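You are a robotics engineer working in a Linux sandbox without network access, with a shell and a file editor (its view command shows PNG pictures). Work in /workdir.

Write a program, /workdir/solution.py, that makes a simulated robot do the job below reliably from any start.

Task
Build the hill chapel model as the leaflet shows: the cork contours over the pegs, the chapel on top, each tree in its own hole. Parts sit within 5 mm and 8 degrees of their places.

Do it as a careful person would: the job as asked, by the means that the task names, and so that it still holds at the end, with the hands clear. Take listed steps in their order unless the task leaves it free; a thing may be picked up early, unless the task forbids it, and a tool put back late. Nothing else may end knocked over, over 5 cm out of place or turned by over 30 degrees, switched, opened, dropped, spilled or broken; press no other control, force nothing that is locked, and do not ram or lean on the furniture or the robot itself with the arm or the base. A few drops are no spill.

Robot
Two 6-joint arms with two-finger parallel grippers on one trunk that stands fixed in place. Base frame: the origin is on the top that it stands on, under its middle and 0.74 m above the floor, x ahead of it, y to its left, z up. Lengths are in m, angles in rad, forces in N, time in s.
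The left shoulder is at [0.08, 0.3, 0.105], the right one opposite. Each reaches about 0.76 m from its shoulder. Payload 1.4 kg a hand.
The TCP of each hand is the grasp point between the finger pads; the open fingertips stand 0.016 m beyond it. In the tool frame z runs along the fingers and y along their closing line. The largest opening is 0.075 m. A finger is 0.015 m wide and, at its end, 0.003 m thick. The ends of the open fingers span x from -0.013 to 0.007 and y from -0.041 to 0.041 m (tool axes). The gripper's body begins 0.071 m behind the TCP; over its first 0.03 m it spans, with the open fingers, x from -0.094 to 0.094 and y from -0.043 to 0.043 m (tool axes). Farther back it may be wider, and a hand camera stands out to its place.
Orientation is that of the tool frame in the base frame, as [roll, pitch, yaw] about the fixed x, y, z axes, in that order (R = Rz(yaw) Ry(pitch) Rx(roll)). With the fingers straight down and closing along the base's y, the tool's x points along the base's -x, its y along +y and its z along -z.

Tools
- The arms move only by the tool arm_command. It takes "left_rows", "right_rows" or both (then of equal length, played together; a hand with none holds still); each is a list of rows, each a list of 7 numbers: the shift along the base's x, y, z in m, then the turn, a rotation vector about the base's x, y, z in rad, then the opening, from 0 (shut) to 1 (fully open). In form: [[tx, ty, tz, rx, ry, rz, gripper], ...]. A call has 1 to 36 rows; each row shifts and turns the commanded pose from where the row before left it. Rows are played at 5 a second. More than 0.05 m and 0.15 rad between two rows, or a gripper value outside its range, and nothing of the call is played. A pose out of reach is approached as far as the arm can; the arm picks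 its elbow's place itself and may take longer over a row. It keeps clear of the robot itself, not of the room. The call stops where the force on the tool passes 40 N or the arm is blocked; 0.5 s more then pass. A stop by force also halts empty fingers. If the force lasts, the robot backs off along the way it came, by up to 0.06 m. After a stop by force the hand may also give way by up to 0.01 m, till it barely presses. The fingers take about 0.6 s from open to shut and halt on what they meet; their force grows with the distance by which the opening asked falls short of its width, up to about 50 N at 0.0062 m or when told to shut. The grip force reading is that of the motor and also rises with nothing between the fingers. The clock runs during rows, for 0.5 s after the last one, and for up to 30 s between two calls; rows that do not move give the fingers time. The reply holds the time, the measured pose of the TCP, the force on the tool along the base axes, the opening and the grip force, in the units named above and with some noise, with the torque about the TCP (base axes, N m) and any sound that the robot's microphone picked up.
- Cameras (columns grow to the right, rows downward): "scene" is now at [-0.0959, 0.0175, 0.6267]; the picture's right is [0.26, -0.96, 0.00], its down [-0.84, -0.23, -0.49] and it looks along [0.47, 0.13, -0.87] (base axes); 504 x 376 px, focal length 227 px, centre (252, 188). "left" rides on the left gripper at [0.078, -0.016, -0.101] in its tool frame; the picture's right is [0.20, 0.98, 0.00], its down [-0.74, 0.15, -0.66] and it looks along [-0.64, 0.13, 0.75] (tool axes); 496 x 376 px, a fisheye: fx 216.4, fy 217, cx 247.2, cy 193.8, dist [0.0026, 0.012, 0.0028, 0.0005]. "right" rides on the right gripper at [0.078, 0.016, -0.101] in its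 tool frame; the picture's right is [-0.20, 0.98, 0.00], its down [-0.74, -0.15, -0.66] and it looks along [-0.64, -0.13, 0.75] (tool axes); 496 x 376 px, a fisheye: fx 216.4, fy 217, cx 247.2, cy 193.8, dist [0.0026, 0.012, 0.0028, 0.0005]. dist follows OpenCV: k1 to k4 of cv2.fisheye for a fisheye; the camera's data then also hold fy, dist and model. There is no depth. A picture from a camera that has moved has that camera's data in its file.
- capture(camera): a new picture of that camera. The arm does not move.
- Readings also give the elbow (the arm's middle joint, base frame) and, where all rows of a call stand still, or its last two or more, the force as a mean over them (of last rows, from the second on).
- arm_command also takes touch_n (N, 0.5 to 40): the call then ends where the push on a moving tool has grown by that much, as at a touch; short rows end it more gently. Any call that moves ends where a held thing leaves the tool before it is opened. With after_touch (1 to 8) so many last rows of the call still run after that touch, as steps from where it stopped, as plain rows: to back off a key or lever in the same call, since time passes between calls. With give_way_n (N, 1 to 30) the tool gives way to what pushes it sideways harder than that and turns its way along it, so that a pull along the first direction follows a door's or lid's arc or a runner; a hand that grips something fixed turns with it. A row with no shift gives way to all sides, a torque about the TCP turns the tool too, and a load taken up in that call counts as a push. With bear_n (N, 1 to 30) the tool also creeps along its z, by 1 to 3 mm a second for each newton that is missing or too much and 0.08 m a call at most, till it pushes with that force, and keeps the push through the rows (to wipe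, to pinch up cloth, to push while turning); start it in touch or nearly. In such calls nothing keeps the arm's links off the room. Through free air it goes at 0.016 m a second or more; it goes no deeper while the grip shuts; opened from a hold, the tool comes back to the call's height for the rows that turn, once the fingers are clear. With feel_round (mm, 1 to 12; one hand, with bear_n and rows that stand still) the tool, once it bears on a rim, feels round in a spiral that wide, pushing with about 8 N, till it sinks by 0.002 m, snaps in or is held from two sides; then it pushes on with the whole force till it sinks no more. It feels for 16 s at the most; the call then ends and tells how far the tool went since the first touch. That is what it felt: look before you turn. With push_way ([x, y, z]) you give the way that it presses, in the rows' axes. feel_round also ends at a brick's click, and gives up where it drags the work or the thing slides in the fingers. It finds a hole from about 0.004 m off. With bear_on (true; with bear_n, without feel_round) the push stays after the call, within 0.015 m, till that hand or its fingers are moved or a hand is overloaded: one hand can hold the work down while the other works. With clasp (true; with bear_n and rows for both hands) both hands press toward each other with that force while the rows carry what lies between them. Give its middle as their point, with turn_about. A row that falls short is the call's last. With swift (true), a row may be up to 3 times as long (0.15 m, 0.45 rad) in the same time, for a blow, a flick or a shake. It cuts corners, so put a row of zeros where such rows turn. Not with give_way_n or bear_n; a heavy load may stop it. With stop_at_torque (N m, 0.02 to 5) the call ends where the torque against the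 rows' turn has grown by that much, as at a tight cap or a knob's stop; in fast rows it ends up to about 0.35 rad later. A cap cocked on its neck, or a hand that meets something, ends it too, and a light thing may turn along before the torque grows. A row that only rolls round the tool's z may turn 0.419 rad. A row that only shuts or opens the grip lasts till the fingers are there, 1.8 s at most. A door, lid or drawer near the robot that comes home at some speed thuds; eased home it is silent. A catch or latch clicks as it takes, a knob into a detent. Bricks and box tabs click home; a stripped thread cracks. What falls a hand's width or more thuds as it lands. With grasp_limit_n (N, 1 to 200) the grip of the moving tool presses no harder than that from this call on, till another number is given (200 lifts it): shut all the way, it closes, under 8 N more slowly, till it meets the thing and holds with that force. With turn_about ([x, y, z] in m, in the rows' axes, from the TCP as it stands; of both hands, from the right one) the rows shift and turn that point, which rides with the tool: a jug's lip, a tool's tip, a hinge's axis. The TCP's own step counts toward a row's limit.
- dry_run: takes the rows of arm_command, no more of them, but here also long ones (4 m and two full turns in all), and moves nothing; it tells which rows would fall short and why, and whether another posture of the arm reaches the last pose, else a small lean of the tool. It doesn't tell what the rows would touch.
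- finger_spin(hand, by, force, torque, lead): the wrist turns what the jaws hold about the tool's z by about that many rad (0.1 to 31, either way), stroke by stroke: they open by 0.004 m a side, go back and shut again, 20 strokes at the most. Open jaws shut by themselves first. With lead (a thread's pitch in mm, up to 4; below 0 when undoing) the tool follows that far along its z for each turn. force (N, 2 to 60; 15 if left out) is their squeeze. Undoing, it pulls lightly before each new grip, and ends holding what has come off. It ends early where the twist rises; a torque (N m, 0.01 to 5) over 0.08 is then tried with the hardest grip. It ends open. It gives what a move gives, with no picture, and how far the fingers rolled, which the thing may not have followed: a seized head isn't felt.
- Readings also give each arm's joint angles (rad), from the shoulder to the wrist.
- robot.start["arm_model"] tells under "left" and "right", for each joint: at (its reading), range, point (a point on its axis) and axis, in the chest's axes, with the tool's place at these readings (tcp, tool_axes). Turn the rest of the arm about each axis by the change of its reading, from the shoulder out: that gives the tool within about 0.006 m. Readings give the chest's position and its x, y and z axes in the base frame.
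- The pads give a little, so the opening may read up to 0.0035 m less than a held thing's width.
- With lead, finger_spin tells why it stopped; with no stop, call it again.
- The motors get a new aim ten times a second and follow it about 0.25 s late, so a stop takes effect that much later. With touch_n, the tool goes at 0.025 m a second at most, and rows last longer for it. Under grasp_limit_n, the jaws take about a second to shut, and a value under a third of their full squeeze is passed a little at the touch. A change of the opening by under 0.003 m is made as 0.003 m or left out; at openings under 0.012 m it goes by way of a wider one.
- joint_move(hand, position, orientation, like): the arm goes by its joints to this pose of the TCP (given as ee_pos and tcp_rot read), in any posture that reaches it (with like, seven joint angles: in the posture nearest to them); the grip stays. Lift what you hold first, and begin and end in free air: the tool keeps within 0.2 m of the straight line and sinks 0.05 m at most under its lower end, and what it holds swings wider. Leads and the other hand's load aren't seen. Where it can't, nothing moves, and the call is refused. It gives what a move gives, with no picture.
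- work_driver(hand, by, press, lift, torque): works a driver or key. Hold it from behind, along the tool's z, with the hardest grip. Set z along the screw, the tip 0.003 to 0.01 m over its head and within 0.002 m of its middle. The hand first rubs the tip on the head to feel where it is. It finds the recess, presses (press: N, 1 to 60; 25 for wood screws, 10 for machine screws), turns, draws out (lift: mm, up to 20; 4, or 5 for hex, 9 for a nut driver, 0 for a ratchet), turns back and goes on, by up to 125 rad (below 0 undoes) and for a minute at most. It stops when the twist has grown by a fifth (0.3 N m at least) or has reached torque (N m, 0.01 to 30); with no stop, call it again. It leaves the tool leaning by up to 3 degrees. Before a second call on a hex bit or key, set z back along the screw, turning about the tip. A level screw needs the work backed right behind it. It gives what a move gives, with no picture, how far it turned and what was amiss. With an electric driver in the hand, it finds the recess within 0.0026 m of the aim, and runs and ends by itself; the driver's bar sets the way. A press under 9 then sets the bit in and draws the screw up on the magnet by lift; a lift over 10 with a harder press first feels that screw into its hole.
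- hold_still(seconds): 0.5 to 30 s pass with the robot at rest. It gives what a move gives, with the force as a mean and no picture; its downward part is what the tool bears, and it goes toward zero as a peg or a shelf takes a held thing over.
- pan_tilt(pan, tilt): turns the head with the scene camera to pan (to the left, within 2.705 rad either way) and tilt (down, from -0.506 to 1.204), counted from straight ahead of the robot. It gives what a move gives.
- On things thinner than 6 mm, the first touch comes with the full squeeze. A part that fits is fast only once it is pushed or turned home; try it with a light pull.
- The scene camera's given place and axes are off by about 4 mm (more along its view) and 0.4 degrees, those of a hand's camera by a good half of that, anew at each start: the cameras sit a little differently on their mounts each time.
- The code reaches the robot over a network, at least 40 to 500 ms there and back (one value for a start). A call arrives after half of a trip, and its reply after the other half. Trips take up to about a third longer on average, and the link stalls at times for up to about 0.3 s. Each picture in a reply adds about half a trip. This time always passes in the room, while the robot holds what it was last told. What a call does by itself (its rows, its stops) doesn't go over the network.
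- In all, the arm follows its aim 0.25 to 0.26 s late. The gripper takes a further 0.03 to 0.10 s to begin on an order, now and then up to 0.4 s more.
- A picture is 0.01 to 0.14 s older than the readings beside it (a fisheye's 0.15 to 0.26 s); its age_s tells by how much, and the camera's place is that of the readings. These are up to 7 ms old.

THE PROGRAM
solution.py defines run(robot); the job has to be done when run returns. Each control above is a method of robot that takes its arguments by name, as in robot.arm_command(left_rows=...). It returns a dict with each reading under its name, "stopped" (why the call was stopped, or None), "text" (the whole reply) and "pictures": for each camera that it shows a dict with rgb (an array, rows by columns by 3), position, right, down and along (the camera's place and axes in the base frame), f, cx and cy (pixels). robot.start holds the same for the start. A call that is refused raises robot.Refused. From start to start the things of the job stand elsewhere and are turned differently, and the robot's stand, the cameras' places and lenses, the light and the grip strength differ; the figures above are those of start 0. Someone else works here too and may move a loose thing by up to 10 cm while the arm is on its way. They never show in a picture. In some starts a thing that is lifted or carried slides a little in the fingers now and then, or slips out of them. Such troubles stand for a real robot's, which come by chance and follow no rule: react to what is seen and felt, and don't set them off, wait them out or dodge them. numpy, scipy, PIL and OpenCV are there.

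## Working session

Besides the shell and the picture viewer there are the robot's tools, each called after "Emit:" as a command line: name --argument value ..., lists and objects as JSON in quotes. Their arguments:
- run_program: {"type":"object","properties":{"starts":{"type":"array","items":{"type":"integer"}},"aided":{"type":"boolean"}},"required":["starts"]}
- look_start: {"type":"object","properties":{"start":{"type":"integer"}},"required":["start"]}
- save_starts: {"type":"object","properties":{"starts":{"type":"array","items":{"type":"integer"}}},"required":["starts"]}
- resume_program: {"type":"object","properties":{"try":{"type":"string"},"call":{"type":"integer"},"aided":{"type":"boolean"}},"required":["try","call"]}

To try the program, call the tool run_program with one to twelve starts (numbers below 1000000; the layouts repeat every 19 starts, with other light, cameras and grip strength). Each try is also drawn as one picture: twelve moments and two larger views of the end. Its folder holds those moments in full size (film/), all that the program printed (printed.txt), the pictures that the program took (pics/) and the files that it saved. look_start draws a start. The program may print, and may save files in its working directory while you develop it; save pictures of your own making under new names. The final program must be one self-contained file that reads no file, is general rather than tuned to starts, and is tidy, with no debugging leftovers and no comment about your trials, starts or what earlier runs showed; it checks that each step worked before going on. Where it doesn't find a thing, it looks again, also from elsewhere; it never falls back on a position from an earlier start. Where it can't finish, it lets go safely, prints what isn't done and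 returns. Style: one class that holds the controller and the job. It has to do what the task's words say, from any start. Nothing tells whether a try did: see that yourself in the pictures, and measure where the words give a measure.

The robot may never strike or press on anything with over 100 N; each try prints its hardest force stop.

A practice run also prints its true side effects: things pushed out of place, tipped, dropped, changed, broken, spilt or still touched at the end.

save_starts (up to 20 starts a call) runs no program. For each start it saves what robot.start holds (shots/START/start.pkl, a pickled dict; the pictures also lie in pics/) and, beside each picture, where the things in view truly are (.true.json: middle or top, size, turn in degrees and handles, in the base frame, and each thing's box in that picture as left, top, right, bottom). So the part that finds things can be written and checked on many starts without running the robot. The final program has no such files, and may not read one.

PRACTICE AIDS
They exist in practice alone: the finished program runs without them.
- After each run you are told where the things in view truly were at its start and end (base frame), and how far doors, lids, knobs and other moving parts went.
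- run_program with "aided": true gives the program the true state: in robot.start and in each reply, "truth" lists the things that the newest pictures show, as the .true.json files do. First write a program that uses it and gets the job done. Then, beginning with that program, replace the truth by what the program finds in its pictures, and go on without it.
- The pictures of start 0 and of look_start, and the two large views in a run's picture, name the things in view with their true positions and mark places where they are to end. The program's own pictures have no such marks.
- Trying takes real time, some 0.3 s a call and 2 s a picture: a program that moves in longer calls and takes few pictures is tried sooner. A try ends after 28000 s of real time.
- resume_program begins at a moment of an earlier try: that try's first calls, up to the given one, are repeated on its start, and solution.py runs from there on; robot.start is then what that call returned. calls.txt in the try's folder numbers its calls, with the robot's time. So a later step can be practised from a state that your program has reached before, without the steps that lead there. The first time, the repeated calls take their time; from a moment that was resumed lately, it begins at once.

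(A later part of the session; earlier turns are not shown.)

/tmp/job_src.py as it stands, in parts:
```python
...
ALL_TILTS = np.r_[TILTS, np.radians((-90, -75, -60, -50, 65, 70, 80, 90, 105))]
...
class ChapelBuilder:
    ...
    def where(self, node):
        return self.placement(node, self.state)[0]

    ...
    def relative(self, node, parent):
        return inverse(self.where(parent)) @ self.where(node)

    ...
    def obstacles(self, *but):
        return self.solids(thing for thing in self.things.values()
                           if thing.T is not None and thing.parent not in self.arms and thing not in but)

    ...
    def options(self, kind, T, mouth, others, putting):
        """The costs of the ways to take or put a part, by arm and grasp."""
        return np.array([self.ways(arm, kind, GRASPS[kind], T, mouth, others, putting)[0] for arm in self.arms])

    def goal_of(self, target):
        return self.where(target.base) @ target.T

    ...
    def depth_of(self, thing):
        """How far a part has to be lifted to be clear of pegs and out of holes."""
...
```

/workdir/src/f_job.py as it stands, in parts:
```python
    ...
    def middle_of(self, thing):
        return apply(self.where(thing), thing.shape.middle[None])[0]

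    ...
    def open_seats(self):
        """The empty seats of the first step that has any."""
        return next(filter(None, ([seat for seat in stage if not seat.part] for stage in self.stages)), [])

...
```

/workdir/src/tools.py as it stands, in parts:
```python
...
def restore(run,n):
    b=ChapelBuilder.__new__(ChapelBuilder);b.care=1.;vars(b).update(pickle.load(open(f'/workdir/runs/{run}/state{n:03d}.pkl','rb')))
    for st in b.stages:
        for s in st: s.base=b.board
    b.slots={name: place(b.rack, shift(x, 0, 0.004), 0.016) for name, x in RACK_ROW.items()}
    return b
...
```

Emit:
run_program --starts '[115,128,134,123,124,125,126,127,129,130,131,132]' --aided true

```text
start 115: the program ran to its end; ended at 863 s after 448 calls; force stops 0; side effects: none; picture: runs/025_start115/film.png
truly, at the start (base frame, m): hill model baseboard middle [0.474, -0.081, 0.046], turned 3.0 degrees; largest cork contour middle [0.762, -0.079, 0.005], turned -5.0 degrees; large cork contour middle [0.216, -0.03, 0.005], turned -13.0 degrees; medium cork contour middle [0.193, -0.202, 0.005], turned 1.0 degrees; small cork contour middle [0.743, -0.236, 0.005], turned 3.0 degrees; smallest cork contour middle [0.233, -0.311, 0.005], turned 2.0 degrees; model chapel nave middle [0.352, -0.302, 0.022], turned 7.0 degrees; model chapel tower middle [0.433, -0.306, 0.033], turned -5.0 degrees; model chapel spire middle [0.611, -0.229, 0.025], turned 1.0 degrees; model spruce middle [0.356, -0.235, 0.036], turned 0.0 degrees; model spruce middle [0.45, -0.235, 0.036], turned 0.0 degrees; model spruce middle [0.497, -0.235, 0.036], turned 0.0 degrees; model birch middle [0.403, -0.235, 0.029], turned 0.0 degrees; model birch middle [0.544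, -0.235, 0.029], turned 0.0 degrees; hill chapel leaflet middle [0.557, 0.231, 0.133], turned -20.0 degrees; masking tape middle [-0.11, 0.31, 0.013], turned 0.0 degrees
truly, at the end (base frame, m): hill model baseboard middle [0.474, -0.081, 0.046], turned 3.0 degrees; largest cork contour middle [0.479, -0.084, 0.035], turned 3.0 degrees; large cork contour middle [0.469, -0.078, 0.045], turned 3.0 degrees; medium cork contour middle [0.459, -0.072, 0.055], turned 3.0 degrees; small cork contour middle [0.453, -0.068, 0.065], turned 3.0 degrees; smallest cork contour middle [0.448, -0.065, 0.075], turned 3.0 degrees; model chapel nave middle [0.461, -0.064, 0.102], turned 3.0 degrees; model chapel tower middle [0.413, -0.066, 0.113], turned 4.0 degrees; model chapel spire middle [0.413, -0.066, 0.163], turned 4.0 degrees; model spruce middle [0.361, -0.194, 0.01], turned -53.0 degrees; model spruce middle [0.45, -0.235, 0.036], turned 0.0 degrees; model spruce middle [0.576, -0.082, 0.062], turned 19.0 degrees; model birch middle [0.488, -0.147, 0.055], turned 32.0 degrees; model birch middle [0.544, -0.235, 0.029], turned 0.0 degrees; hill chapel leaflet middle [0.557, 0.231, 0.133], turned -20.0 degrees
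Not done: spruce at (0.112, 0.013), spruce at (0.088, -0.050), birch at (-0.018, -0.061)
wall 1807 sim 863 cpu 218 calls 448

start 128: the program ran to its end; ended at 877 s after 458 calls; force stops 0; side effects: none; picture: runs/025_start128/film.png
truly, at the start (base frame, m): hill model baseboard middle [0.461, -0.104, 0.046], turned 0.0 degrees; largest cork contour middle [0.773, -0.087, 0.005], turned 1.0 degrees; large cork contour middle [0.187, 0.006, 0.005], turned 37.0 degrees; medium cork contour middle [0.194, -0.188, 0.005], turned 0.0 degrees; small cork contour middle [0.72, -0.303, 0.005], turned 8.0 degrees; smallest cork contour middle [0.183, -0.296, 0.005], turned 12.0 degrees; model chapel nave middle [0.368, -0.303, 0.022], turned -7.0 degrees; model chapel tower middle [0.585, -0.303, 0.033], turned 4.0 degrees; model chapel spire middle [0.624, -0.178, 0.025], turned 8.0 degrees; model spruce middle [0.356, -0.235, 0.036], turned 0.0 degrees; model spruce middle [0.45, -0.235, 0.036], turned 0.0 degrees; model spruce middle [0.497, -0.235, 0.036], turned 0.0 degrees; model birch middle [0.403, -0.235, 0.029], turned 0.0 degrees; model birch middle [0.544, -0.235, 0.029], turned 0.0 degrees; hill chapel leaflet middle [0.724, 0.195, 0.133], turned -11.0 degrees
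truly, at the end (base frame, m): hill model baseboard middle [0.461, -0.104, 0.046], turned 0.0 degrees; largest cork contour middle [0.465, -0.107, 0.035], turned 0.0 degrees; large cork contour middle [0.455, -0.1, 0.045], turned 0.0 degrees; medium cork contour middle [0.446, -0.094, 0.055], turned 0.0 degrees; small cork contour middle [0.44, -0.089, 0.065], turned 0.0 degrees; smallest cork contour middle [0.435, -0.086, 0.075], turned 0.0 degrees; model chapel nave middle [0.448, -0.085, 0.102], turned 0.0 degrees; model chapel tower middle [0.401, -0.085, 0.113], turned 0.0 degrees; model chapel spire middle [0.4, -0.086, 0.163], turned 0.0 degrees; model spruce middle [0.535, -0.073, 0.072], turned 46.0 degrees; model spruce middle [0.511, -0.135, 0.072], turned -45.0 degrees; model spruce middle [0.562, -0.112, 0.062], turned 14.0 degrees; model birch middle [0.472, -0.171, 0.055], turned 31.0 degrees; model birch middle [0.405, -0.147, 0.065], turned 75.0 degrees
The model is built.
wall 1715 sim 877 cpu 166 calls 458

start 134: the program ran to its end; ended at 1028 s after 567 calls; force stops 0; side effects: none; picture: runs/025_start134/film.png
truly, at the start (base frame, m): hill model baseboard middle [0.474, -0.081, 0.046], turned 3.0 degrees; largest cork contour middle [0.762, -0.079, 0.005], turned -5.0 degrees; large cork contour middle [0.216, -0.03, 0.005], turned -13.0 degrees; medium cork contour middle [0.193, -0.202, 0.005], turned 1.0 degrees; small cork contour middle [0.743, -0.236, 0.005], turned 3.0 degrees; smallest cork contour middle [0.233, -0.311, 0.005], turned 2.0 degrees; model chapel nave middle [0.352, -0.302, 0.022], turned 7.0 degrees; model chapel tower middle [0.433, -0.306, 0.033], turned -5.0 degrees; model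 chapel spire middle [0.611, -0.229, 0.025], turned 1.0 degrees; model spruce middle [0.356, -0.235, 0.036], turned 0.0 degrees; model spruce middle [0.45, -0.235, 0.036], turned 0.0 degrees; model spruce middle [0.497, -0.235, 0.036], turned 0.0 degrees; model birch middle [0.403, -0.235, 0.029], turned 0.0 degrees; model birch middle [0.544, -0.235, 0.029], turned 0.0 degrees; hill chapel leaflet middle [0.557, 0.231, 0.133], turned -20.0 degrees; masking tape middle [-0.11, 0.31, 0.013], turned 0.0 degrees
truly, at the end (base frame, m): hill model baseboard middle [0.474, -0.081, 0.046], turned 3.0 degrees; largest cork contour middle [0.479, -0.084, 0.035], turned 3.0 degrees; large cork contour middle [0.469, -0.077, 0.045], turned 4.0 degrees; medium cork contour middle [0.46, -0.072, 0.055], turned 4.0 degrees; small cork contour middle [0.453, -0.068, 0.065], turned 3.0 degrees; smallest cork contour middle [0.448, -0.065, 0.075], turned 3.0 degrees; model chapel nave middle [0.461, -0.064, 0.102], turned 3.0 degrees; model chapel tower middle [0.413, -0.066, 0.113], turned 3.0 degrees; model chapel spire middle [0.413, -0.066, 0.163], turned 4.0 degrees; model spruce middle [0.548, -0.045, 0.072], turned -8.0 degrees; model spruce middle [0.527, -0.11, 0.072], turned 17.0 degrees; model spruce middle [0.576, -0.082, 0.062], turned 18.0 degrees; model birch middle [0.489, -0.147, 0.055], turned 18.0 degrees; model birch middle [0.422, -0.127, 0.065], turned 65.0 degrees; hill chapel leaflet middle [0.557, 0.231, 0.133], turned -20.0 degrees
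The model is built.
wall 2269 sim 1028 cpu 182 calls 567

start 123: the program ran to its end; ended at 753 s after 371 calls; force stops 0; side effects: none; picture: runs/025_start123/film.png
truly, at the start (base frame, m): hill model baseboard middle [0.403, 0.28, 0.046], turned 46.0 degrees; largest cork contour middle [0.587, 0.528, 0.005], turned 36.0 degrees; large cork contour middle [0.151, 0.145, 0.005], turned 29.0 degrees; medium cork contour middle [0.272, 0.025, 0.005], turned 40.0 degrees; small cork contour middle [0.703, 0.294, 0.005], turned 48.0 degrees; smallest cork contour middle [0.325, -0.104, 0.005], turned 64.0 degrees; model chapel nave middle [0.501, 0.051, 0.022], turned 15.0 degrees; model chapel tower middle [0.572, 0.265, 0.033], turned 59.0 degrees; model chapel spire middle [0.587, 0.146, 0.025], turned 46.0 degrees; model spruce middle [0.418, 0.086, 0.036], turned 45.0 degrees; model spruce middle [0.484, 0.152, 0.036], turned 45.0 degrees; model spruce middle [0.518, 0.185, 0.036], turned 45.0 degrees; model birch middle [0.451, 0.119, 0.029], turned 45.0 degrees; model birch middle [0.551, 0.219, 0.029], turned 45.0 degrees; hill chapel leaflet middle [0.306, 0.605, 0.133], turned 44.0 degrees
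truly, at the end (base frame, m): hill model baseboard middle [0.403, 0.28, 0.046], turned 46.0 degrees; largest cork contour middle [0.409, 0.281, 0.035], turned 46.0 degrees; large cork contour middle [0.397, 0.279, 0.045], turned 46.0 degrees; medium cork contour middle [0.387, 0.277, 0.055], turned 46.0 degrees; small cork contour middle [0.379, 0.275, 0.065], turned 46.0 degrees; smallest cork contour middle [0.373, 0.274, 0.075], turned 46.0 degrees; model chapel nave middle [0.382, 0.284, 0.102], turned 46.0 degrees; model chapel tower middle [0.348, 0.249, 0.113], turned 45.0 degrees; model chapel spire middle [0.348, 0.249, 0.163], turned 45.0 degrees; model spruce middle [0.461, 0.26, 0.06], turned -86.0 degrees; model spruce middle [0.478, 0.349, 0.062], turned 121.0 degrees; model spruce middle [0.434, 0.355, 0.072], turned 122.0 degrees; model birch middle [0.451, 0.119, 0.029], turned 45.0 degrees; model birch middle [0.46, 0.24, 0.055], turned 44.0 degrees; hill chapel leaflet middle [0.306, 0.605, 0.133], turned 44.0 degrees
Not done: spruce at (0.088, -0.050), birch at (-0.018, -0.061)
wall 1472 sim 753 cpu 148 calls 371

start 124: the program ran to its end; ended at 801 s after 431 calls; force stops 0; side effects: none; picture: runs/025_start124/film.png
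truly, at the start (base frame, m): hill model baseboard middle [0.367, 0.253, 0.046], turned 51.0 degrees; largest cork contour middle [0.556, 0.443, 0.005], turned 45.0 degrees; large cork contour middle [0.156, 0.095, 0.005], turned 34.0 degrees; medium cork contour middle [0.283, 0.008, 0.005], turned 44.0 degrees; small cork contour middle [0.688, 0.299, 0.005], turned 64.0 degrees; smallest cork contour middle [0.346, -0.077, 0.005], turned 46.0 degrees; model chapel nave middle [0.438, -0.012, 0.022], turned 43.0 degrees; model chapel tower middle [0.508, 0.075, 0.033], turned 39.0 degrees; model chapel spire middle [0.564, 0.101, 0.025], turned 37.0 degrees; model spruce middle [0.418, 0.086, 0.036], turned 45.0 degrees; model spruce middle [0.484, 0.152, 0.036], turned 45.0 degrees; model spruce middle [0.518, 0.185, 0.036], turned 45.0 degrees; model birch middle [0.451, 0.119, 0.029], turned 45.0 degrees; model birch middle [0.551, 0.219, 0.029], turned 45.0 degrees; hill chapel leaflet middle [0.368, 0.624, 0.133], turned 38.0 degrees
truly, at the end (base frame, m): hill model baseboard middle [0.367, 0.253, 0.046], turned 51.0 degrees; largest cork contour middle [0.373, 0.254, 0.035], turned 51.0 degrees; large cork contour middle [0.362, 0.252, 0.045], turned 51.0 degrees; medium cork contour middle [0.351, 0.249, 0.055], turned 51.0 degrees; small cork contour middle [0.343, 0.246, 0.065], turned 51.0 degrees; smallest cork contour middle [0.338, 0.245, 0.075], turned 51.0 degrees; model chapel nave middle [0.346, 0.255, 0.102], turned 51.0 degrees; model chapel tower middle [0.316, 0.218, 0.113], turned 52.0 degrees; model chapel spire middle [0.316, 0.218, 0.163], turned 51.0 degrees; model spruce middle [0.426, 0.271, 0.072], turned 75.0 degrees; model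 spruce middle [0.436, 0.327, 0.062], turned 99.0 degrees; model spruce middle [0.392, 0.33, 0.072], turned 128.0 degrees; model birch middle [0.366, 0.183, 0.065], turned 36.0 degrees; model birch middle [0.427, 0.219, 0.055], turned 67.0 degrees; hill chapel leaflet middle [0.368, 0.624, 0.133], turned 38.0 degrees
The model is built.
wall 1620 sim 801 cpu 118 calls 431

start 125: the program ran to its end; ended at 751 s after 438 calls; force stops 0; side effects: none; picture: runs/025_start125/film.png
truly, at the start (base frame, m): hill model baseboard middle [0.371, 0.241, 0.046], turned 41.0 degrees; largest cork contour middle [0.562, 0.518, 0.005], turned 39.0 degrees; large cork contour middle [0.145, 0.083, 0.005], turned 41.0 degrees; medium cork contour middle [0.228, -0.048, 0.005], turned 51.0 degrees; small cork contour middle [0.667, 0.346, 0.005], turned 66.0 degrees; smallest cork contour middle [0.387, -0.059, 0.005], turned 47.0 degrees; model chapel nave middle [0.475, 0.046, 0.022], turned 68.0 degrees; model chapel tower middle [0.594, 0.256, 0.033], turned 42.0 degrees; model chapel spire middle [0.585, 0.186, 0.025], turned 69.0 degrees; model spruce middle [0.418, 0.086, 0.036], turned 45.0 degrees; model spruce middle [0.484, 0.152, 0.036], turned 45.0 degrees; model spruce middle [0.518, 0.185, 0.036], turned 45.0 degrees; model birch middle [0.451, 0.119, 0.029], turned 45.0 degrees; hill chapel leaflet middle [0.367, 0.638, 0.133], turned 42.0 degrees
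truly, at the end (base frame, m): hill model baseboard middle [0.371, 0.241, 0.046], turned 41.0 degrees; largest cork contour middle [0.376, 0.242, 0.035], turned 42.0 degrees; large cork contour middle [0.365, 0.241, 0.045], turned 42.0 degrees; medium cork contour middle [0.354, 0.24, 0.055], turned 41.0 degrees; small cork contour middle [0.346, 0.238, 0.065], turned 41.0 degrees; smallest cork contour middle [0.34, 0.238, 0.075], turned 41.0 degrees; model chapel nave middle [0.35, 0.247, 0.102], turned 42.0 degrees; model chapel tower middle [0.314, 0.216, 0.113], turned 41.0 degrees; model chapel spire middle [0.314, 0.215, 0.163], turned 41.0 degrees; model spruce middle [0.451, 0.304, 0.062], turned 117.0 degrees; model spruce middle [0.407, 0.314, 0.072], turned 131.0 degrees; model spruce middle [0.431, 0.252, 0.072], turned -19.0 degrees; model birch middle [0.359, 0.173, 0.065], turned 25.0 degrees; model birch middle [0.424, 0.199, 0.055], turned -25.0 degrees
The model is built.
wall 1541 sim 751 cpu 119 calls 438

start 126: the program ran to its end; ended at 1109 s after 455 calls; force stops 0; side effects: hill tree on the floor; picture: runs/025_start126/film.png
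truly, at the start (base frame, m): hill model baseboard middle [0.398, 0.274, 0.046], turned 60.0 degrees; largest cork contour middle [0.573, 0.525, 0.005], turned 44.0 degrees; large cork contour middle [0.144, 0.11, 0.005], turned 27.0 degrees; medium cork contour middle [0.27, 0.003, 0.005], turned 42.0 degrees; small cork contour middle [0.655, 0.353, 0.005], turned 13.0 degrees; smallest cork contour middle [0.31, -0.102, 0.005], turned 47.0 degrees; model chapel nave middle [0.505, 0.038, 0.022], turned 49.0 degrees; model chapel tower middle [0.542, 0.104, 0.033], turned 38.0 degrees; model chapel spire middle [0.613, 0.191, 0.025], turned 55.0 degrees; model spruce middle [0.418, 0.086, 0.036], turned 45.0 degrees; model spruce middle [0.484, 0.152, 0.036], turned 45.0 degrees; model birch middle [0.451, 0.119, 0.029], turned 45.0 degrees; hill chapel leaflet middle [0.299, 0.622, 0.133], turned 23.0 degrees
truly, at the end (base frame, m): hill model baseboard middle [0.398, 0.274, 0.046], turned 60.0 degrees; largest cork contour middle [0.403, 0.275, 0.035], turned 60.0 degrees; large cork contour middle [0.392, 0.271, 0.045], turned 60.0 degrees; medium cork contour middle [0.383, 0.267, 0.055], turned 60.0 degrees; small cork contour middle [0.375, 0.263, 0.065], turned 60.0 degrees; smallest cork contour middle [0.37, 0.261, 0.075], turned 59.0 degrees; model chapel nave middle [0.377, 0.272, 0.102], turned 59.0 degrees; model chapel tower middle [0.352, 0.231, 0.113], turned 59.0 degrees; model chapel spire middle [0.352, 0.231, 0.163], turned 60.0 degrees; model spruce middle [0.409, 0.354, 0.072], turned -1.0 degrees; model spruce middle [0.455, 0.357, 0.062], turned 74.0 degrees; model spruce middle [0.452, 0.301, 0.072], turned 30.0 degrees; model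 birch middle [0.462, 0.249, 0.055], turned 74.0 degrees; hill chapel leaflet middle [0.299, 0.622, 0.133], turned 23.0 degrees
Not done: birch at (-0.018, -0.061)
wall 2081 sim 1109 cpu 265 calls 455

start 127: the program ran to its end; ended at 711 s after 386 calls; force stops 0; side effects: none; picture: runs/025_start127/film.png
truly, at the start (base frame, m): hill model baseboard middle [0.371, 0.242, 0.046], turned 50.0 degrees; largest cork contour middle [0.536, 0.472, 0.005], turned 46.0 degrees; large cork contour middle [0.166, 0.084, 0.005], turned 41.0 degrees; medium cork contour middle [0.248, -0.041, 0.005], turned 44.0 degrees; small cork contour middle [0.721, 0.315, 0.005], turned 36.0 degrees; smallest cork contour middle [0.37, -0.077, 0.005], turned 50.0 degrees; model chapel nave middle [0.478, 0.033, 0.022], turned 24.0 degrees; model chapel tower middle [0.548, 0.125, 0.033], turned 29.0 degrees; model chapel spire middle [0.603, 0.17, 0.025], turned 34.0 degrees; model spruce middle [0.418, 0.086, 0.036], turned 45.0 degrees; model spruce middle [0.484, 0.152, 0.036], turned 45.0 degrees; model spruce middle [0.518, 0.185, 0.036], turned 45.0 degrees; model birch middle [0.451, 0.119, 0.029], turned 45.0 degrees; model birch middle [0.551, 0.219, 0.029], turned 45.0 degrees; hill chapel leaflet middle [0.309, 0.63, 0.133], turned 22.0 degrees
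truly, at the end (base frame, m): hill model baseboard middle [0.371, 0.242, 0.046], turned 50.0 degrees; largest cork contour middle [0.376, 0.243, 0.035], turned 50.0 degrees; large cork contour middle [0.365, 0.24, 0.045], turned 50.0 degrees; medium cork contour middle [0.355, 0.237, 0.055], turned 50.0 degrees; small cork contour middle [0.347, 0.235, 0.065], turned 50.0 degrees; smallest cork contour middle [0.342, 0.234, 0.075], turned 50.0 degrees; model chapel nave middle [0.35, 0.244, 0.102], turned 50.0 degrees; model chapel tower middle [0.319, 0.207, 0.113], turned 50.0 degrees; model chapel spire middle [0.319, 0.208, 0.163], turned 50.0 degrees; model spruce middle [0.428, 0.259, 0.072], turned 95.0 degrees; model spruce middle [0.441, 0.315, 0.062], turned 50.0 degrees; model spruce middle [0.395, 0.319, 0.072], turned 109.0 degrees; model birch middle [0.428, 0.207, 0.055], turned 5.0 degrees; model birch middle [0.477, 0.208, 0.011], turned -37.0 degrees; hill chapel leaflet middle [0.309, 0.63, 0.133], turned 22.0 degrees
Not done: birch at (-0.018, -0.061)
wall 1426 sim 711 cpu 139 calls 386

start 129: the program ran to its end; ended at 722 s after 405 calls; force stops 0; side effects: none; picture: runs/025_start129/film.png
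truly, at the start (base frame, m): hill model baseboard middle [0.376, 0.252, 0.046], turned 46.0 degrees; largest cork contour middle [0.589, 0.509, 0.005], turned 39.0 degrees; large cork contour middle [0.132, 0.111, 0.005], turned 64.0 degrees; medium cork contour middle [0.267, -0.006, 0.005], turned 46.0 degrees; small cork contour middle [0.688, 0.3, 0.005], turned 75.0 degrees; smallest cork contour middle [0.371, -0.045, 0.005], turned 50.0 degrees; model chapel nave middle [0.476, 0.037, 0.022], turned 26.0 degrees; model chapel tower middle [0.586, 0.114, 0.033], turned 42.0 degrees; model chapel spire middle [0.615, 0.154, 0.025], turned 49.0 degrees; model spruce middle [0.418, 0.086, 0.036], turned 45.0 degrees; model spruce middle [0.484, 0.152, 0.036], turned 45.0 degrees; model spruce middle [0.518, 0.185, 0.036], turned 45.0 degrees; model birch middle [0.451, 0.119, 0.029], turned 45.0 degrees; model birch middle [0.551, 0.219, 0.029], turned 45.0 degrees; hill chapel leaflet middle [0.378, 0.625, 0.133], turned 36.0 degrees
truly, at the end (base frame, m): hill model baseboard middle [0.376, 0.252, 0.046], turned 46.0 degrees; largest cork contour middle [0.382, 0.253, 0.035], turned 46.0 degrees; large cork contour middle [0.369, 0.251, 0.045], turned 46.0 degrees; medium cork contour middle [0.359, 0.249, 0.055], turned 46.0 degrees; small cork contour middle [0.351, 0.247, 0.065], turned 46.0 degrees; smallest cork contour middle [0.345, 0.247, 0.075], turned 46.0 degrees; model chapel nave middle [0.354, 0.256, 0.102], turned 46.0 degrees; model chapel tower middle [0.321, 0.222, 0.113], turned 45.0 degrees; model chapel spire middle [0.321, 0.222, 0.163], turned 45.0 degrees; model spruce middle [0.435, 0.266, 0.072], turned 76.0 degrees; model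 spruce middle [0.451, 0.318, 0.062], turned 121.0 degrees; model spruce middle [0.406, 0.327, 0.072], turned 121.0 degrees; model birch middle [0.369, 0.182, 0.065], turned 31.0 degrees; model birch middle [0.432, 0.214, 0.055], turned 62.0 degrees; hill chapel leaflet middle [0.378, 0.625, 0.133], turned 36.0 degrees
The model is built.
wall 1432 sim 722 cpu 113 calls 405

start 130: the program ran to its end; ended at 690 s after 366 calls; force stops 0; side effects: none; picture: runs/025_start130/film.png
truly, at the start (base frame, m): hill model baseboard middle [0.393, 0.239, 0.046], turned 43.0 degrees; largest cork contour middle [0.562, 0.44, 0.005], turned 40.0 degrees; large cork contour middle [0.117, 0.133, 0.005], turned 38.0 degrees; medium cork contour middle [0.244, 0.03, 0.005], turned 58.0 degrees; small cork contour middle [0.657, 0.254, 0.005], turned 51.0 degrees; smallest cork contour middle [0.312, -0.117, 0.005], turned 41.0 degrees; model chapel nave middle [0.459, 0.009, 0.022], turned 68.0 degrees; model chapel tower middle [0.523, 0.101, 0.033], turned 25.0 degrees; model chapel spire middle [0.601, 0.151, 0.025], turned 66.0 degrees; model spruce middle [0.418, 0.086, 0.036], turned 45.0 degrees; model spruce middle [0.484, 0.152, 0.036], turned 45.0 degrees; model spruce middle [0.518, 0.185, 0.036], turned 45.0 degrees; model birch middle [0.451, 0.119, 0.029], turned 45.0 degrees; model birch middle [0.551, 0.219, 0.029], turned 45.0 degrees; hill chapel leaflet middle [0.39, 0.637, 0.133], turned 29.0 degrees
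truly, at the end (base frame, m): hill model baseboard middle [0.393, 0.239, 0.046], turned 43.0 degrees; largest cork contour middle [0.399, 0.239, 0.035], turned 42.0 degrees; large cork contour middle [0.386, 0.238, 0.045], turned 43.0 degrees; medium cork contour middle [0.376, 0.236, 0.055], turned 43.0 degrees; small cork contour middle [0.368, 0.236, 0.065], turned 43.0 degrees; smallest cork contour middle [0.362, 0.235, 0.075], turned 43.0 degrees; model chapel nave middle [0.372, 0.244, 0.102], turned 43.0 degrees; model chapel tower middle [0.336, 0.212, 0.113], turned 42.0 degrees; model chapel spire middle [0.336, 0.211, 0.163], turned 42.0 degrees; model spruce middle [0.451, 0.249, 0.072], turned 72.0 degrees; model spruce middle [0.473, 0.302, 0.062], turned 88.0 degrees; model spruce middle [0.427, 0.31, 0.072], turned 116.0 degrees; model birch middle [0.409, 0.117, 0.011], turned 117.0 degrees; model birch middle [0.447, 0.196, 0.055], turned 58.0 degrees
Not done: birch at (-0.018, -0.061)
wall 1329 sim 690 cpu 127 calls 366

start 131: the program ran to its end; ended at 666 s after 379 calls; force stops 0; side effects: none; picture: runs/025_start131/film.png
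truly, at the start (base frame, m): hill model baseboard middle [0.396, 0.266, 0.046], turned 59.0 degrees; largest cork contour middle [0.564, 0.509, 0.005], turned 31.0 degrees; large cork contour middle [0.129, 0.116, 0.005], turned 14.0 degrees; medium cork contour middle [0.286, -0.004, 0.005], turned 47.0 degrees; small cork contour middle [0.662, 0.263, 0.005], turned 61.0 degrees; smallest cork contour middle [0.369, -0.078, 0.005], turned 44.0 degrees; model chapel nave middle [0.437, 0.02, 0.022], turned 44.0 degrees; model chapel tower middle [0.561, 0.112, 0.033], turned 17.0 degrees; model chapel spire middle [0.615, 0.149, 0.025], turned 59.0 degrees; model spruce middle [0.418, 0.086, 0.036], turned 45.0 degrees; model spruce middle [0.484, 0.152, 0.036], turned 45.0 degrees; model spruce middle [0.518, 0.185, 0.036], turned 45.0 degrees; model birch middle [0.451, 0.119, 0.029], turned 45.0 degrees; model birch middle [0.551, 0.219, 0.029], turned 45.0 degrees; hill chapel leaflet middle [0.283, 0.638, 0.133], turned 32.0 degrees
truly, at the end (base frame, m): hill model baseboard middle [0.396, 0.266, 0.046], turned 59.0 degrees; largest cork contour middle [0.401, 0.268, 0.035], turned 59.0 degrees; large cork contour middle [0.391, 0.264, 0.045], turned 59.0 degrees; medium cork contour middle [0.381, 0.259, 0.055], turned 59.0 degrees; small cork contour middle [0.373, 0.256, 0.065], turned 59.0 degrees; smallest cork contour middle [0.368, 0.254, 0.075], turned 59.0 degrees; model chapel nave middle [0.374, 0.266, 0.102], turned 59.0 degrees; model chapel tower middle [0.35, 0.224, 0.113], turned 59.0 degrees; model chapel spire middle [0.35, 0.225, 0.163], turned 59.0 degrees; model spruce middle [0.45, 0.293, 0.072], turned 89.0 degrees; model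 spruce middle [0.409, 0.346, 0.072], turned 72.0 degrees; model spruce middle [0.454, 0.349, 0.062], turned 90.0 degrees; model birch middle [0.492, 0.222, 0.011], turned -58.0 degrees; model birch middle [0.46, 0.241, 0.055], turned 74.0 degrees; hill chapel leaflet middle [0.283, 0.638, 0.133], turned 32.0 degrees
Not done: birch at (-0.018, -0.061)
wall 1288 sim 666 cpu 122 calls 379

start 132: the program ran to its end; ended at 977 s after 492 calls; force stops 0; side effects: none; picture: runs/025_start132/film.png
truly, at the start (base frame, m): hill model baseboard middle [0.403, 0.266, 0.046], turned 54.0 degrees; largest cork contour middle [0.542, 0.547, 0.005], turned 39.0 degrees; large cork contour middle [0.128, 0.141, 0.005], turned 26.0 degrees; medium cork contour middle [0.266, -0.005, 0.005], turned 44.0 degrees; small cork contour middle [0.667, 0.367, 0.005], turned 73.0 degrees; smallest cork contour middle [0.302, -0.107, 0.005], turned 44.0 degrees; model chapel nave middle [0.47, 0.028, 0.022], turned 30.0 degrees; model chapel tower middle [0.583, 0.245, 0.033], turned 38.0 degrees; model chapel spire middle [0.607, 0.15, 0.025], turned 30.0 degrees; model spruce middle [0.418, 0.086, 0.036], turned 45.0 degrees; model spruce middle [0.484, 0.152, 0.036], turned 45.0 degrees; model spruce middle [0.518, 0.185, 0.036], turned 45.0 degrees; model birch middle [0.451, 0.119, 0.029], turned 45.0 degrees; model birch middle [0.551, 0.219, 0.029], turned 45.0 degrees; hill chapel leaflet middle [0.345, 0.643, 0.133], turned 45.0 degrees
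truly, at the end (base frame, m): hill model baseboard middle [0.403, 0.266, 0.046], turned 54.0 degrees; largest cork contour middle [0.408, 0.268, 0.035], turned 54.0 degrees; large cork contour middle [0.397, 0.265, 0.045], turned 54.0 degrees; medium cork contour middle [0.387, 0.26, 0.055], turned 54.0 degrees; small cork contour middle [0.379, 0.258, 0.065], turned 54.0 degrees; smallest cork contour middle [0.374, 0.256, 0.075], turned 54.0 degrees; model chapel nave middle [0.381, 0.267, 0.102], turned 54.0 degrees; model chapel tower middle [0.353, 0.229, 0.113], turned 54.0 degrees; model chapel spire middle [0.353, 0.229, 0.163], turned 53.0 degrees; model spruce middle [0.469, 0.344, 0.062], turned 129.0 degrees; model spruce middle [0.422, 0.345, 0.072], turned 153.0 degrees; model spruce middle [0.459, 0.288, 0.072], turned 8.0 degrees; model birch middle [0.405, 0.196, 0.065], turned 39.0 degrees; model birch middle [0.463, 0.237, 0.055], turned 69.0 degrees
The model is built.
wall 1997 sim 977 cpu 265 calls 492
```

```bash
cd /workdir/src; export OMP_NUM_THREADS=1; python3 ev.py 025 3000 | sed -E 's/^(025_start[0-9]+).*\[(spire|tower|nave)\]/\1 .../; s/[0-9]+:carry! //g' | cut -c1-900
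```

```text
025_start115 [largest] 9:relay small 24:relay spire 51:drag 54:find 63:drag 66:find 75:drag 78:find [medium] 123:relay medium [smallest] 183:relay smallest 194:SLIP 194:travel! 194:find [birch 1] 311:set_aside 383:lower! 392:find [spruce 1] 415:NOPLAN 423:**DROP spruce 1 travel at [ 437.8 -105. 288.1] 424:heard: thud, thud 425:travel! 425:find 427:NOPLAN 427:NOPLAN 429:NOPLAN 429:NOPLAN 431:NOPLAN 431:NOPLAN 433:LOST spruce 1 433:find 435:NOPLAN 435:NOPLAN [spruce 1] 435:NOPLAN 435:NOPLAN 437:NOPLAN 437:NOPLAN 439:NOPLAN 439:NOPLAN 441:NOPLAN 441:NOPLAN [spruce 1] 441:NOPLAN 441:NOPLAN 443:NOPLAN 443:NOPLAN 445:NOPLAN 445:NOPLAN 447:NOPLAN 447:NOPLAN 447:let_go 447:let_go
025_start123 ... 162:LOST nave 162:approach! 162:find [birch 2] 259:set_aside [spruce 3] 302:set_aside [spruce 1] 348:**DROP spruce 1 travel at [472.7 302.1 205.9] 349:heard: thud 350:travel! 350:find 352:NOPLAN 352:NOPLAN 354:NOPLAN 354:NOPLAN 356:NOPLAN 356:NOPLAN 358:NOPLAN 358:NOPLAN [spruce 1] 358:NOPLAN 358:NOPLAN 360:NOPLAN 360:NOPLAN 362:NOPLAN 362:NOPLAN 364:NOPLAN 364:NOPLAN [spruce 1] 364:NOPLAN 364:NOPLAN 366:NOPLAN 366:NOPLAN 368:NOPLAN 368:NOPLAN 370:NOPLAN 370:NOPLAN 370:let_go 371:let_go
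025_start124 [medium] 73:LOST medium 73:reach_in! 76:find [small] 99:relay small 110:SLIP 110:find 112:relay small [spruce 2] 274:set_aside [spruce 3] 340:set_aside [spruce 1] 399:**DROP spruce 1 hover at [422.9 269. 95.9] 401:lower! 402:SLIP 402:find [birch 1] 430:let_go 431:let_go
025_start125 [largest] 11:upd(-9 -5 -0 -0 -1 -0) [large] 34:relay large [small] 106:drag 109:find [birch 2] 272:**DROP birch 2 travel at [417.6 189.3 168.8] 273:heard: thud 274:travel! 274:find [spruce 3] 353:set_aside [birch 1] 396:set_aside 437:let_go 438:let_go
025_start126 [smallest] 103:relay smallest 106:upd(2 11 -0 2 -3 -1) [spruce 3] 303:set_aside [birch 1] 344:set_aside 345:**DROP birch 1 travel at [460.7 123.9 106. ] 346:heard: thud 347:heard: thud, thud 347:travel! 347:find 382:find! [birch 1] 382:find 418:find! [birch 1] 418:find 454:find! 454:let_go 454:let_go
025_start127 [small] 86:drag 89:find [smallest] 120:upd(-6 -6 13 1 2 -1) [birch 2] 255:**DROP birch 2 travel at [467.2 221.6 231.3] 256:heard: thud 257:travel! 257:find 259:NOPLAN 259:NOPLAN 261:NOPLAN 261:NOPLAN 263:NOPLAN 263:NOPLAN 265:NOPLAN 265:NOPLAN [spruce 3] 297:set_aside [spruce 1] 340:set_aside [birch 2] 373:NOPLAN 373:NOPLAN 375:NOPLAN 375:NOPLAN 377:NOPLAN 377:NOPLAN 379:NOPLAN 379:NOPLAN [birch 2] 379:NOPLAN 379:NOPLAN 381:NOPLAN 381:NOPLAN 383:NOPLAN 383:NOPLAN 385:NOPLAN 385:NOPLAN 385:let_go 386:let_go
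025_start128 [largest] 9:relay spire 31:drag 34:find [large] 64:SLIP 64:find [medium] 93:upd(-12 -5 -1 -2 -2 -2) [small] 121:drag 124:find 126:relay small [smallest] 163:relay smallest [spruce 1] 328:set_aside [birch 2] 426:set_aside 427:**DROP birch 2 travel at [ 531.5 -237.9 106.5] 429:travel! 429:find 457:let_go 457:let_go
025_start129 [large] 35:left hand out of reach, approached as far as the a 35:reach_in! [small] 82:relay small [birch 2] 273:set_aside 274:**DROP birch 2 travel at [546.5 220.1 105.8] 276:travel! 276:find [spruce 3] 306:set_aside [birch 1] 404:let_go 405:let_go
025_start130 [smallest] 106:relay smallest [birch 2] 237:set_aside [spruce 3] 277:set_aside [birch 1] 343:**DROP birch 1 travel at [439.4 126.8 172.4] 344:heard: thud 345:travel! 345:find 347:NOPLAN 347:NOPLAN 349:NOPLAN 349:NOPLAN 351:NOPLAN 351:NOPLAN 353:NOPLAN 353:NOPLAN [birch 1] 353:NOPLAN 353:NOPLAN 355:NOPLAN 355:NOPLAN 357:NOPLAN 357:NOPLAN 359:NOPLAN 359:NOPLAN [birch 1] 359:NOPLAN 359:NOPLAN 361:NOPLAN 361:NOPLAN 363:NOPLAN 363:NOPLAN 365:NOPLAN 365:NOPLAN 365:let_go 366:let_go
025_start131 [large] 29:relay large 32:upd(-12 7 -7 -2 -0 -2) [spruce 3] 228:set_aside [spruce 1] 309:set_aside [birch 1] 356:**DROP birch 1 travel at [408.4 166.9 127.9] 358:travel! 358:find 360:NOPLAN 360:NOPLAN 362:NOPLAN 362:NOPLAN 364:NOPLAN 364:NOPLAN 366:NOPLAN 366:NOPLAN [birch 1] 366:NOPLAN 366:NOPLAN 368:NOPLAN 368:NOPLAN 370:NOPLAN 370:NOPLAN 372:NOPLAN 372:NOPLAN [birch 1] 372:NOPLAN 372:NOPLAN 374:NOPLAN 374:NOPLAN 376:NOPLAN 376:NOPLAN 378:NOPLAN 378:NOPLAN 378:let_go 379:let_go
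025_start132 ... 179:relay tower 190:relay tower [spruce 2] 273:**DROP spruce 2 travel at [470.9 336.5 210.1] 274:heard: thud 275:travel! 275:find 277:NOPLAN 277:NOPLAN 279:NOPLAN 279:NOPLAN 281:NOPLAN 281:NOPLAN 283:NOPLAN 283:NOPLAN [spruce 1] 293:set_aside [spruce 2] 347:NOPLAN 347:relay spruce 357:upd(-1 -5 -0 -0 -1 -11) 365:find 367:NOPLAN 374:set_aside 376:upd(7 10 1 -6 0 20) 385:find 387:NOPLAN [spruce 3] 420:set_aside [birch 1] 491:let_go 492:let_go
025_start134 [largest] 9:relay small 27:relay spire 49:drag 52:find 59:drag 62:find [medium] 114:relay medium [smallest] 178:relay smallest [spruce 1] 401:NOPLAN [spruce 2] 476:set_aside [birch 2] 533:set_aside 534:**DROP birch 2 travel at [ 537.7 -237.2 103.5] 536:travel! 536:find 566:let_go 566:let_go
```

```bash
cd /workdir/src; export OMP_NUM_THREADS=1; cat > t64.py <<'E'
from tools import *
for run,n,name in (('025_start115',427,'spruce 1'),('025_start115',441,'spruce 1'),('025_start123',358,'spruce 1'),('025_start127',379,'birch 2'),('025_start130',353,'birch 1'),('025_start131',366,'birch 1')):
    b=restore(run,n);t=b.things[name];b.care=.3
    T=b.where(t);print(run,n,'in board frame',(b.relative(t,b.board)[:3,3]*1e3).round(),'axis',b.relative(t,b.board)[:3,2].round(2),'mid',b.middle_of(t).round(3),t.freedom*1,'depth',b.depth_of(t),'rack',(b.relative(b.rack,b.board)[:3,3]*1e3).round())
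    takes=b.takes(t)
    for a in range(2): print('  take',a,' '.join('%d:%.1f'%(np.degrees(ti),x) for ti,x in sorted(zip(ALL_TILTS,takes[a])) if np.isfinite(x)))
    for seat in b.open_seats():
        if seat.kind==t.kind:
            puts=b.options(t.kind,b.goal_of(seat),seat.mouth,b.obstacles(t),True)
            for a in range(2): print('  put',seat.name,a,' '.join('%d:%.1f'%(np.degrees(ti),x) for ti,x in sorted(zip(ALL_TILTS,puts[a])) if np.isfinite(x)))
E
python3 t64.py; python3 - <<'E'
import cv2,numpy as np
ims=[cv2.imread(f'/workdir/runs/025_start{s}/fit{n:03d}.jpg') for s,n in ((115,437),(123,360),(127,381),(130,355),(131,368),(132,279))]
ims=[cv2.resize(i,(620,470)) for i in ims]
cv2.imwrite('/workdir/v/c46.png',np.vstack([np.hstack(ims[:3]),np.hstack(ims[3:])]))
E
```

```text
025_start115 427 in board frame [-115. -112.   18.] axis [ 0.9  -0.37 -0.24] mid [ 0.356 -0.195  0.01 ] [1 1 0 0 0 1] depth 0 rack [   6. -170.    0.]
  take 0 
  take 1 
  put spruce at (0.112, 0.013) 0 40:2.7 55:2.6 59:2.6 65:2.6 70:2.6
  put spruce at (0.112, 0.013) 1 29:1.4 35:2.5 40:3.0 55:4.3 59:4.0
  put spruce at (0.088, -0.050) 0 
  put spruce at (0.088, -0.050) 1 -29:4.5 -25:4.2 -20:4.5 20:1.7 25:1.6 29:1.6 35:1.9 40:2.2 55:2.6 59:2.6 65:3.0
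025_start115 441 in board frame [ -56. -109.   18.] axis [-0.84 -0.49 -0.24] mid [ 0.36  -0.196  0.01 ] [1 1 0 0 0 1] depth 0 rack [   5. -171.    0.]
  take 0 
  take 1 
  put spruce at (0.112, 0.013) 0 40:2.7 55:2.6 59:2.6 65:2.6 70:2.6
  put spruce at (0.112, 0.013) 1 29:1.4 35:2.5 40:3.0 55:4.3 59:4.0
  put spruce at (0.088, -0.050) 0 
  put spruce at (0.088, -0.050) 1 -29:4.6 -25:4.2 -20:4.5 20:1.7 25:1.6 29:1.6 35:1.9 40:2.2 55:2.6 59:2.6 65:3.2
025_start123 358 in board frame [ 87. -95.  52.] axis [-0.7   0.67  0.24] mid [0.468 0.269 0.059] [1 1 1 1 1 1] depth 0 rack [   2. -166.    0.]
  take 0 
  take 1 
  put spruce at (0.088, -0.050) 0 -29:4.7 -25:3.7 -20:3.6 -14:3.5 -10:3.4 -5:3.5 0:4.6 10:0.8 14:0.9 20:1.1 25:0.9 29:0.9 35:0.9 40:2.4 45:2.6 50:2.8 55:2.8 59:2.8
  put spruce at (0.088, -0.050) 1 
025_start127 379 in board frame [  56. -127.    4.] axis [0.95 0.19 0.24] mid [0.473 0.198 0.01 ] [1 1 0 0 0 1] depth 0 rack [  42. -163.    0.]
  take 0 
  take 1 
  put birch at (-0.018, -0.061) 0 -59:5.6 -50:4.9 -29:3.9 -25:3.8 -20:3.7 -14:3.5 -10:3.5 -5:3.4 0:1.6 5:0.7 10:0.5 14:0.5 20:0.5 25:1.1 29:1.2 35:1.3 40:1.4 45:1.6 50:1.8 55:2.3 59:2.6 65:3.0 70:3.4
  put birch at (-0.018, -0.061) 1 35:1.4 40:1.1 45:1.0 50:1.1 55:1.3 59:1.5 65:1.7 70:1.9
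025_start130 353 in board frame [ -57. -116.    2.] axis [ 0.96 -0.17  0.24] mid [0.405 0.121 0.008] [1 1 1 1 1 1] depth 0 rack [  47. -145.    0.]
  take 0 
  take 1 
  put birch at (-0.018, -0.061) 0 -59:5.3 -50:4.7 -29:3.8 -25:3.7 -20:3.5 -14:3.4 -10:3.4 -5:3.4 0:1.6 5:0.8 10:0.5 14:0.5 20:0.5 25:0.9 29:1.0 35:1.1 40:1.2 45:1.3 50:1.4 55:1.7 59:1.9 65:2.2 70:2.6
  put birch at (-0.018, -0.061) 1 -59:6.0 -50:5.4 35:1.2 40:0.9 45:0.9 50:1.1 55:1.3 59:1.4 65:1.7 70:1.9
025_start131 366 in board frame [ 13. -92.   4.] axis [ 0.7  -0.67  0.24] mid [0.464 0.208 0.01 ] [1 1 0 0 0 1] depth 0 rack [ -15. -153.    0.]
  take 0 
  take 1 
  put birch at (-0.018, -0.061) 0 -59:6.1 -50:5.0 -29:3.9 -25:3.8 -20:3.7 -14:3.6 -10:3.5 -5:3.5 0:1.6 5:0.8 10:0.5 14:0.5 20:0.4 25:1.1 29:1.2 35:1.3 40:1.4 45:1.7 50:2.0 55:3.3 59:2.6 65:3.0 70:3.4
  put birch at (-0.018, -0.061) 1 40:1.5 45:1.2 50:1.2 55:1.4 59:1.6 65:1.8 70:2.0
```

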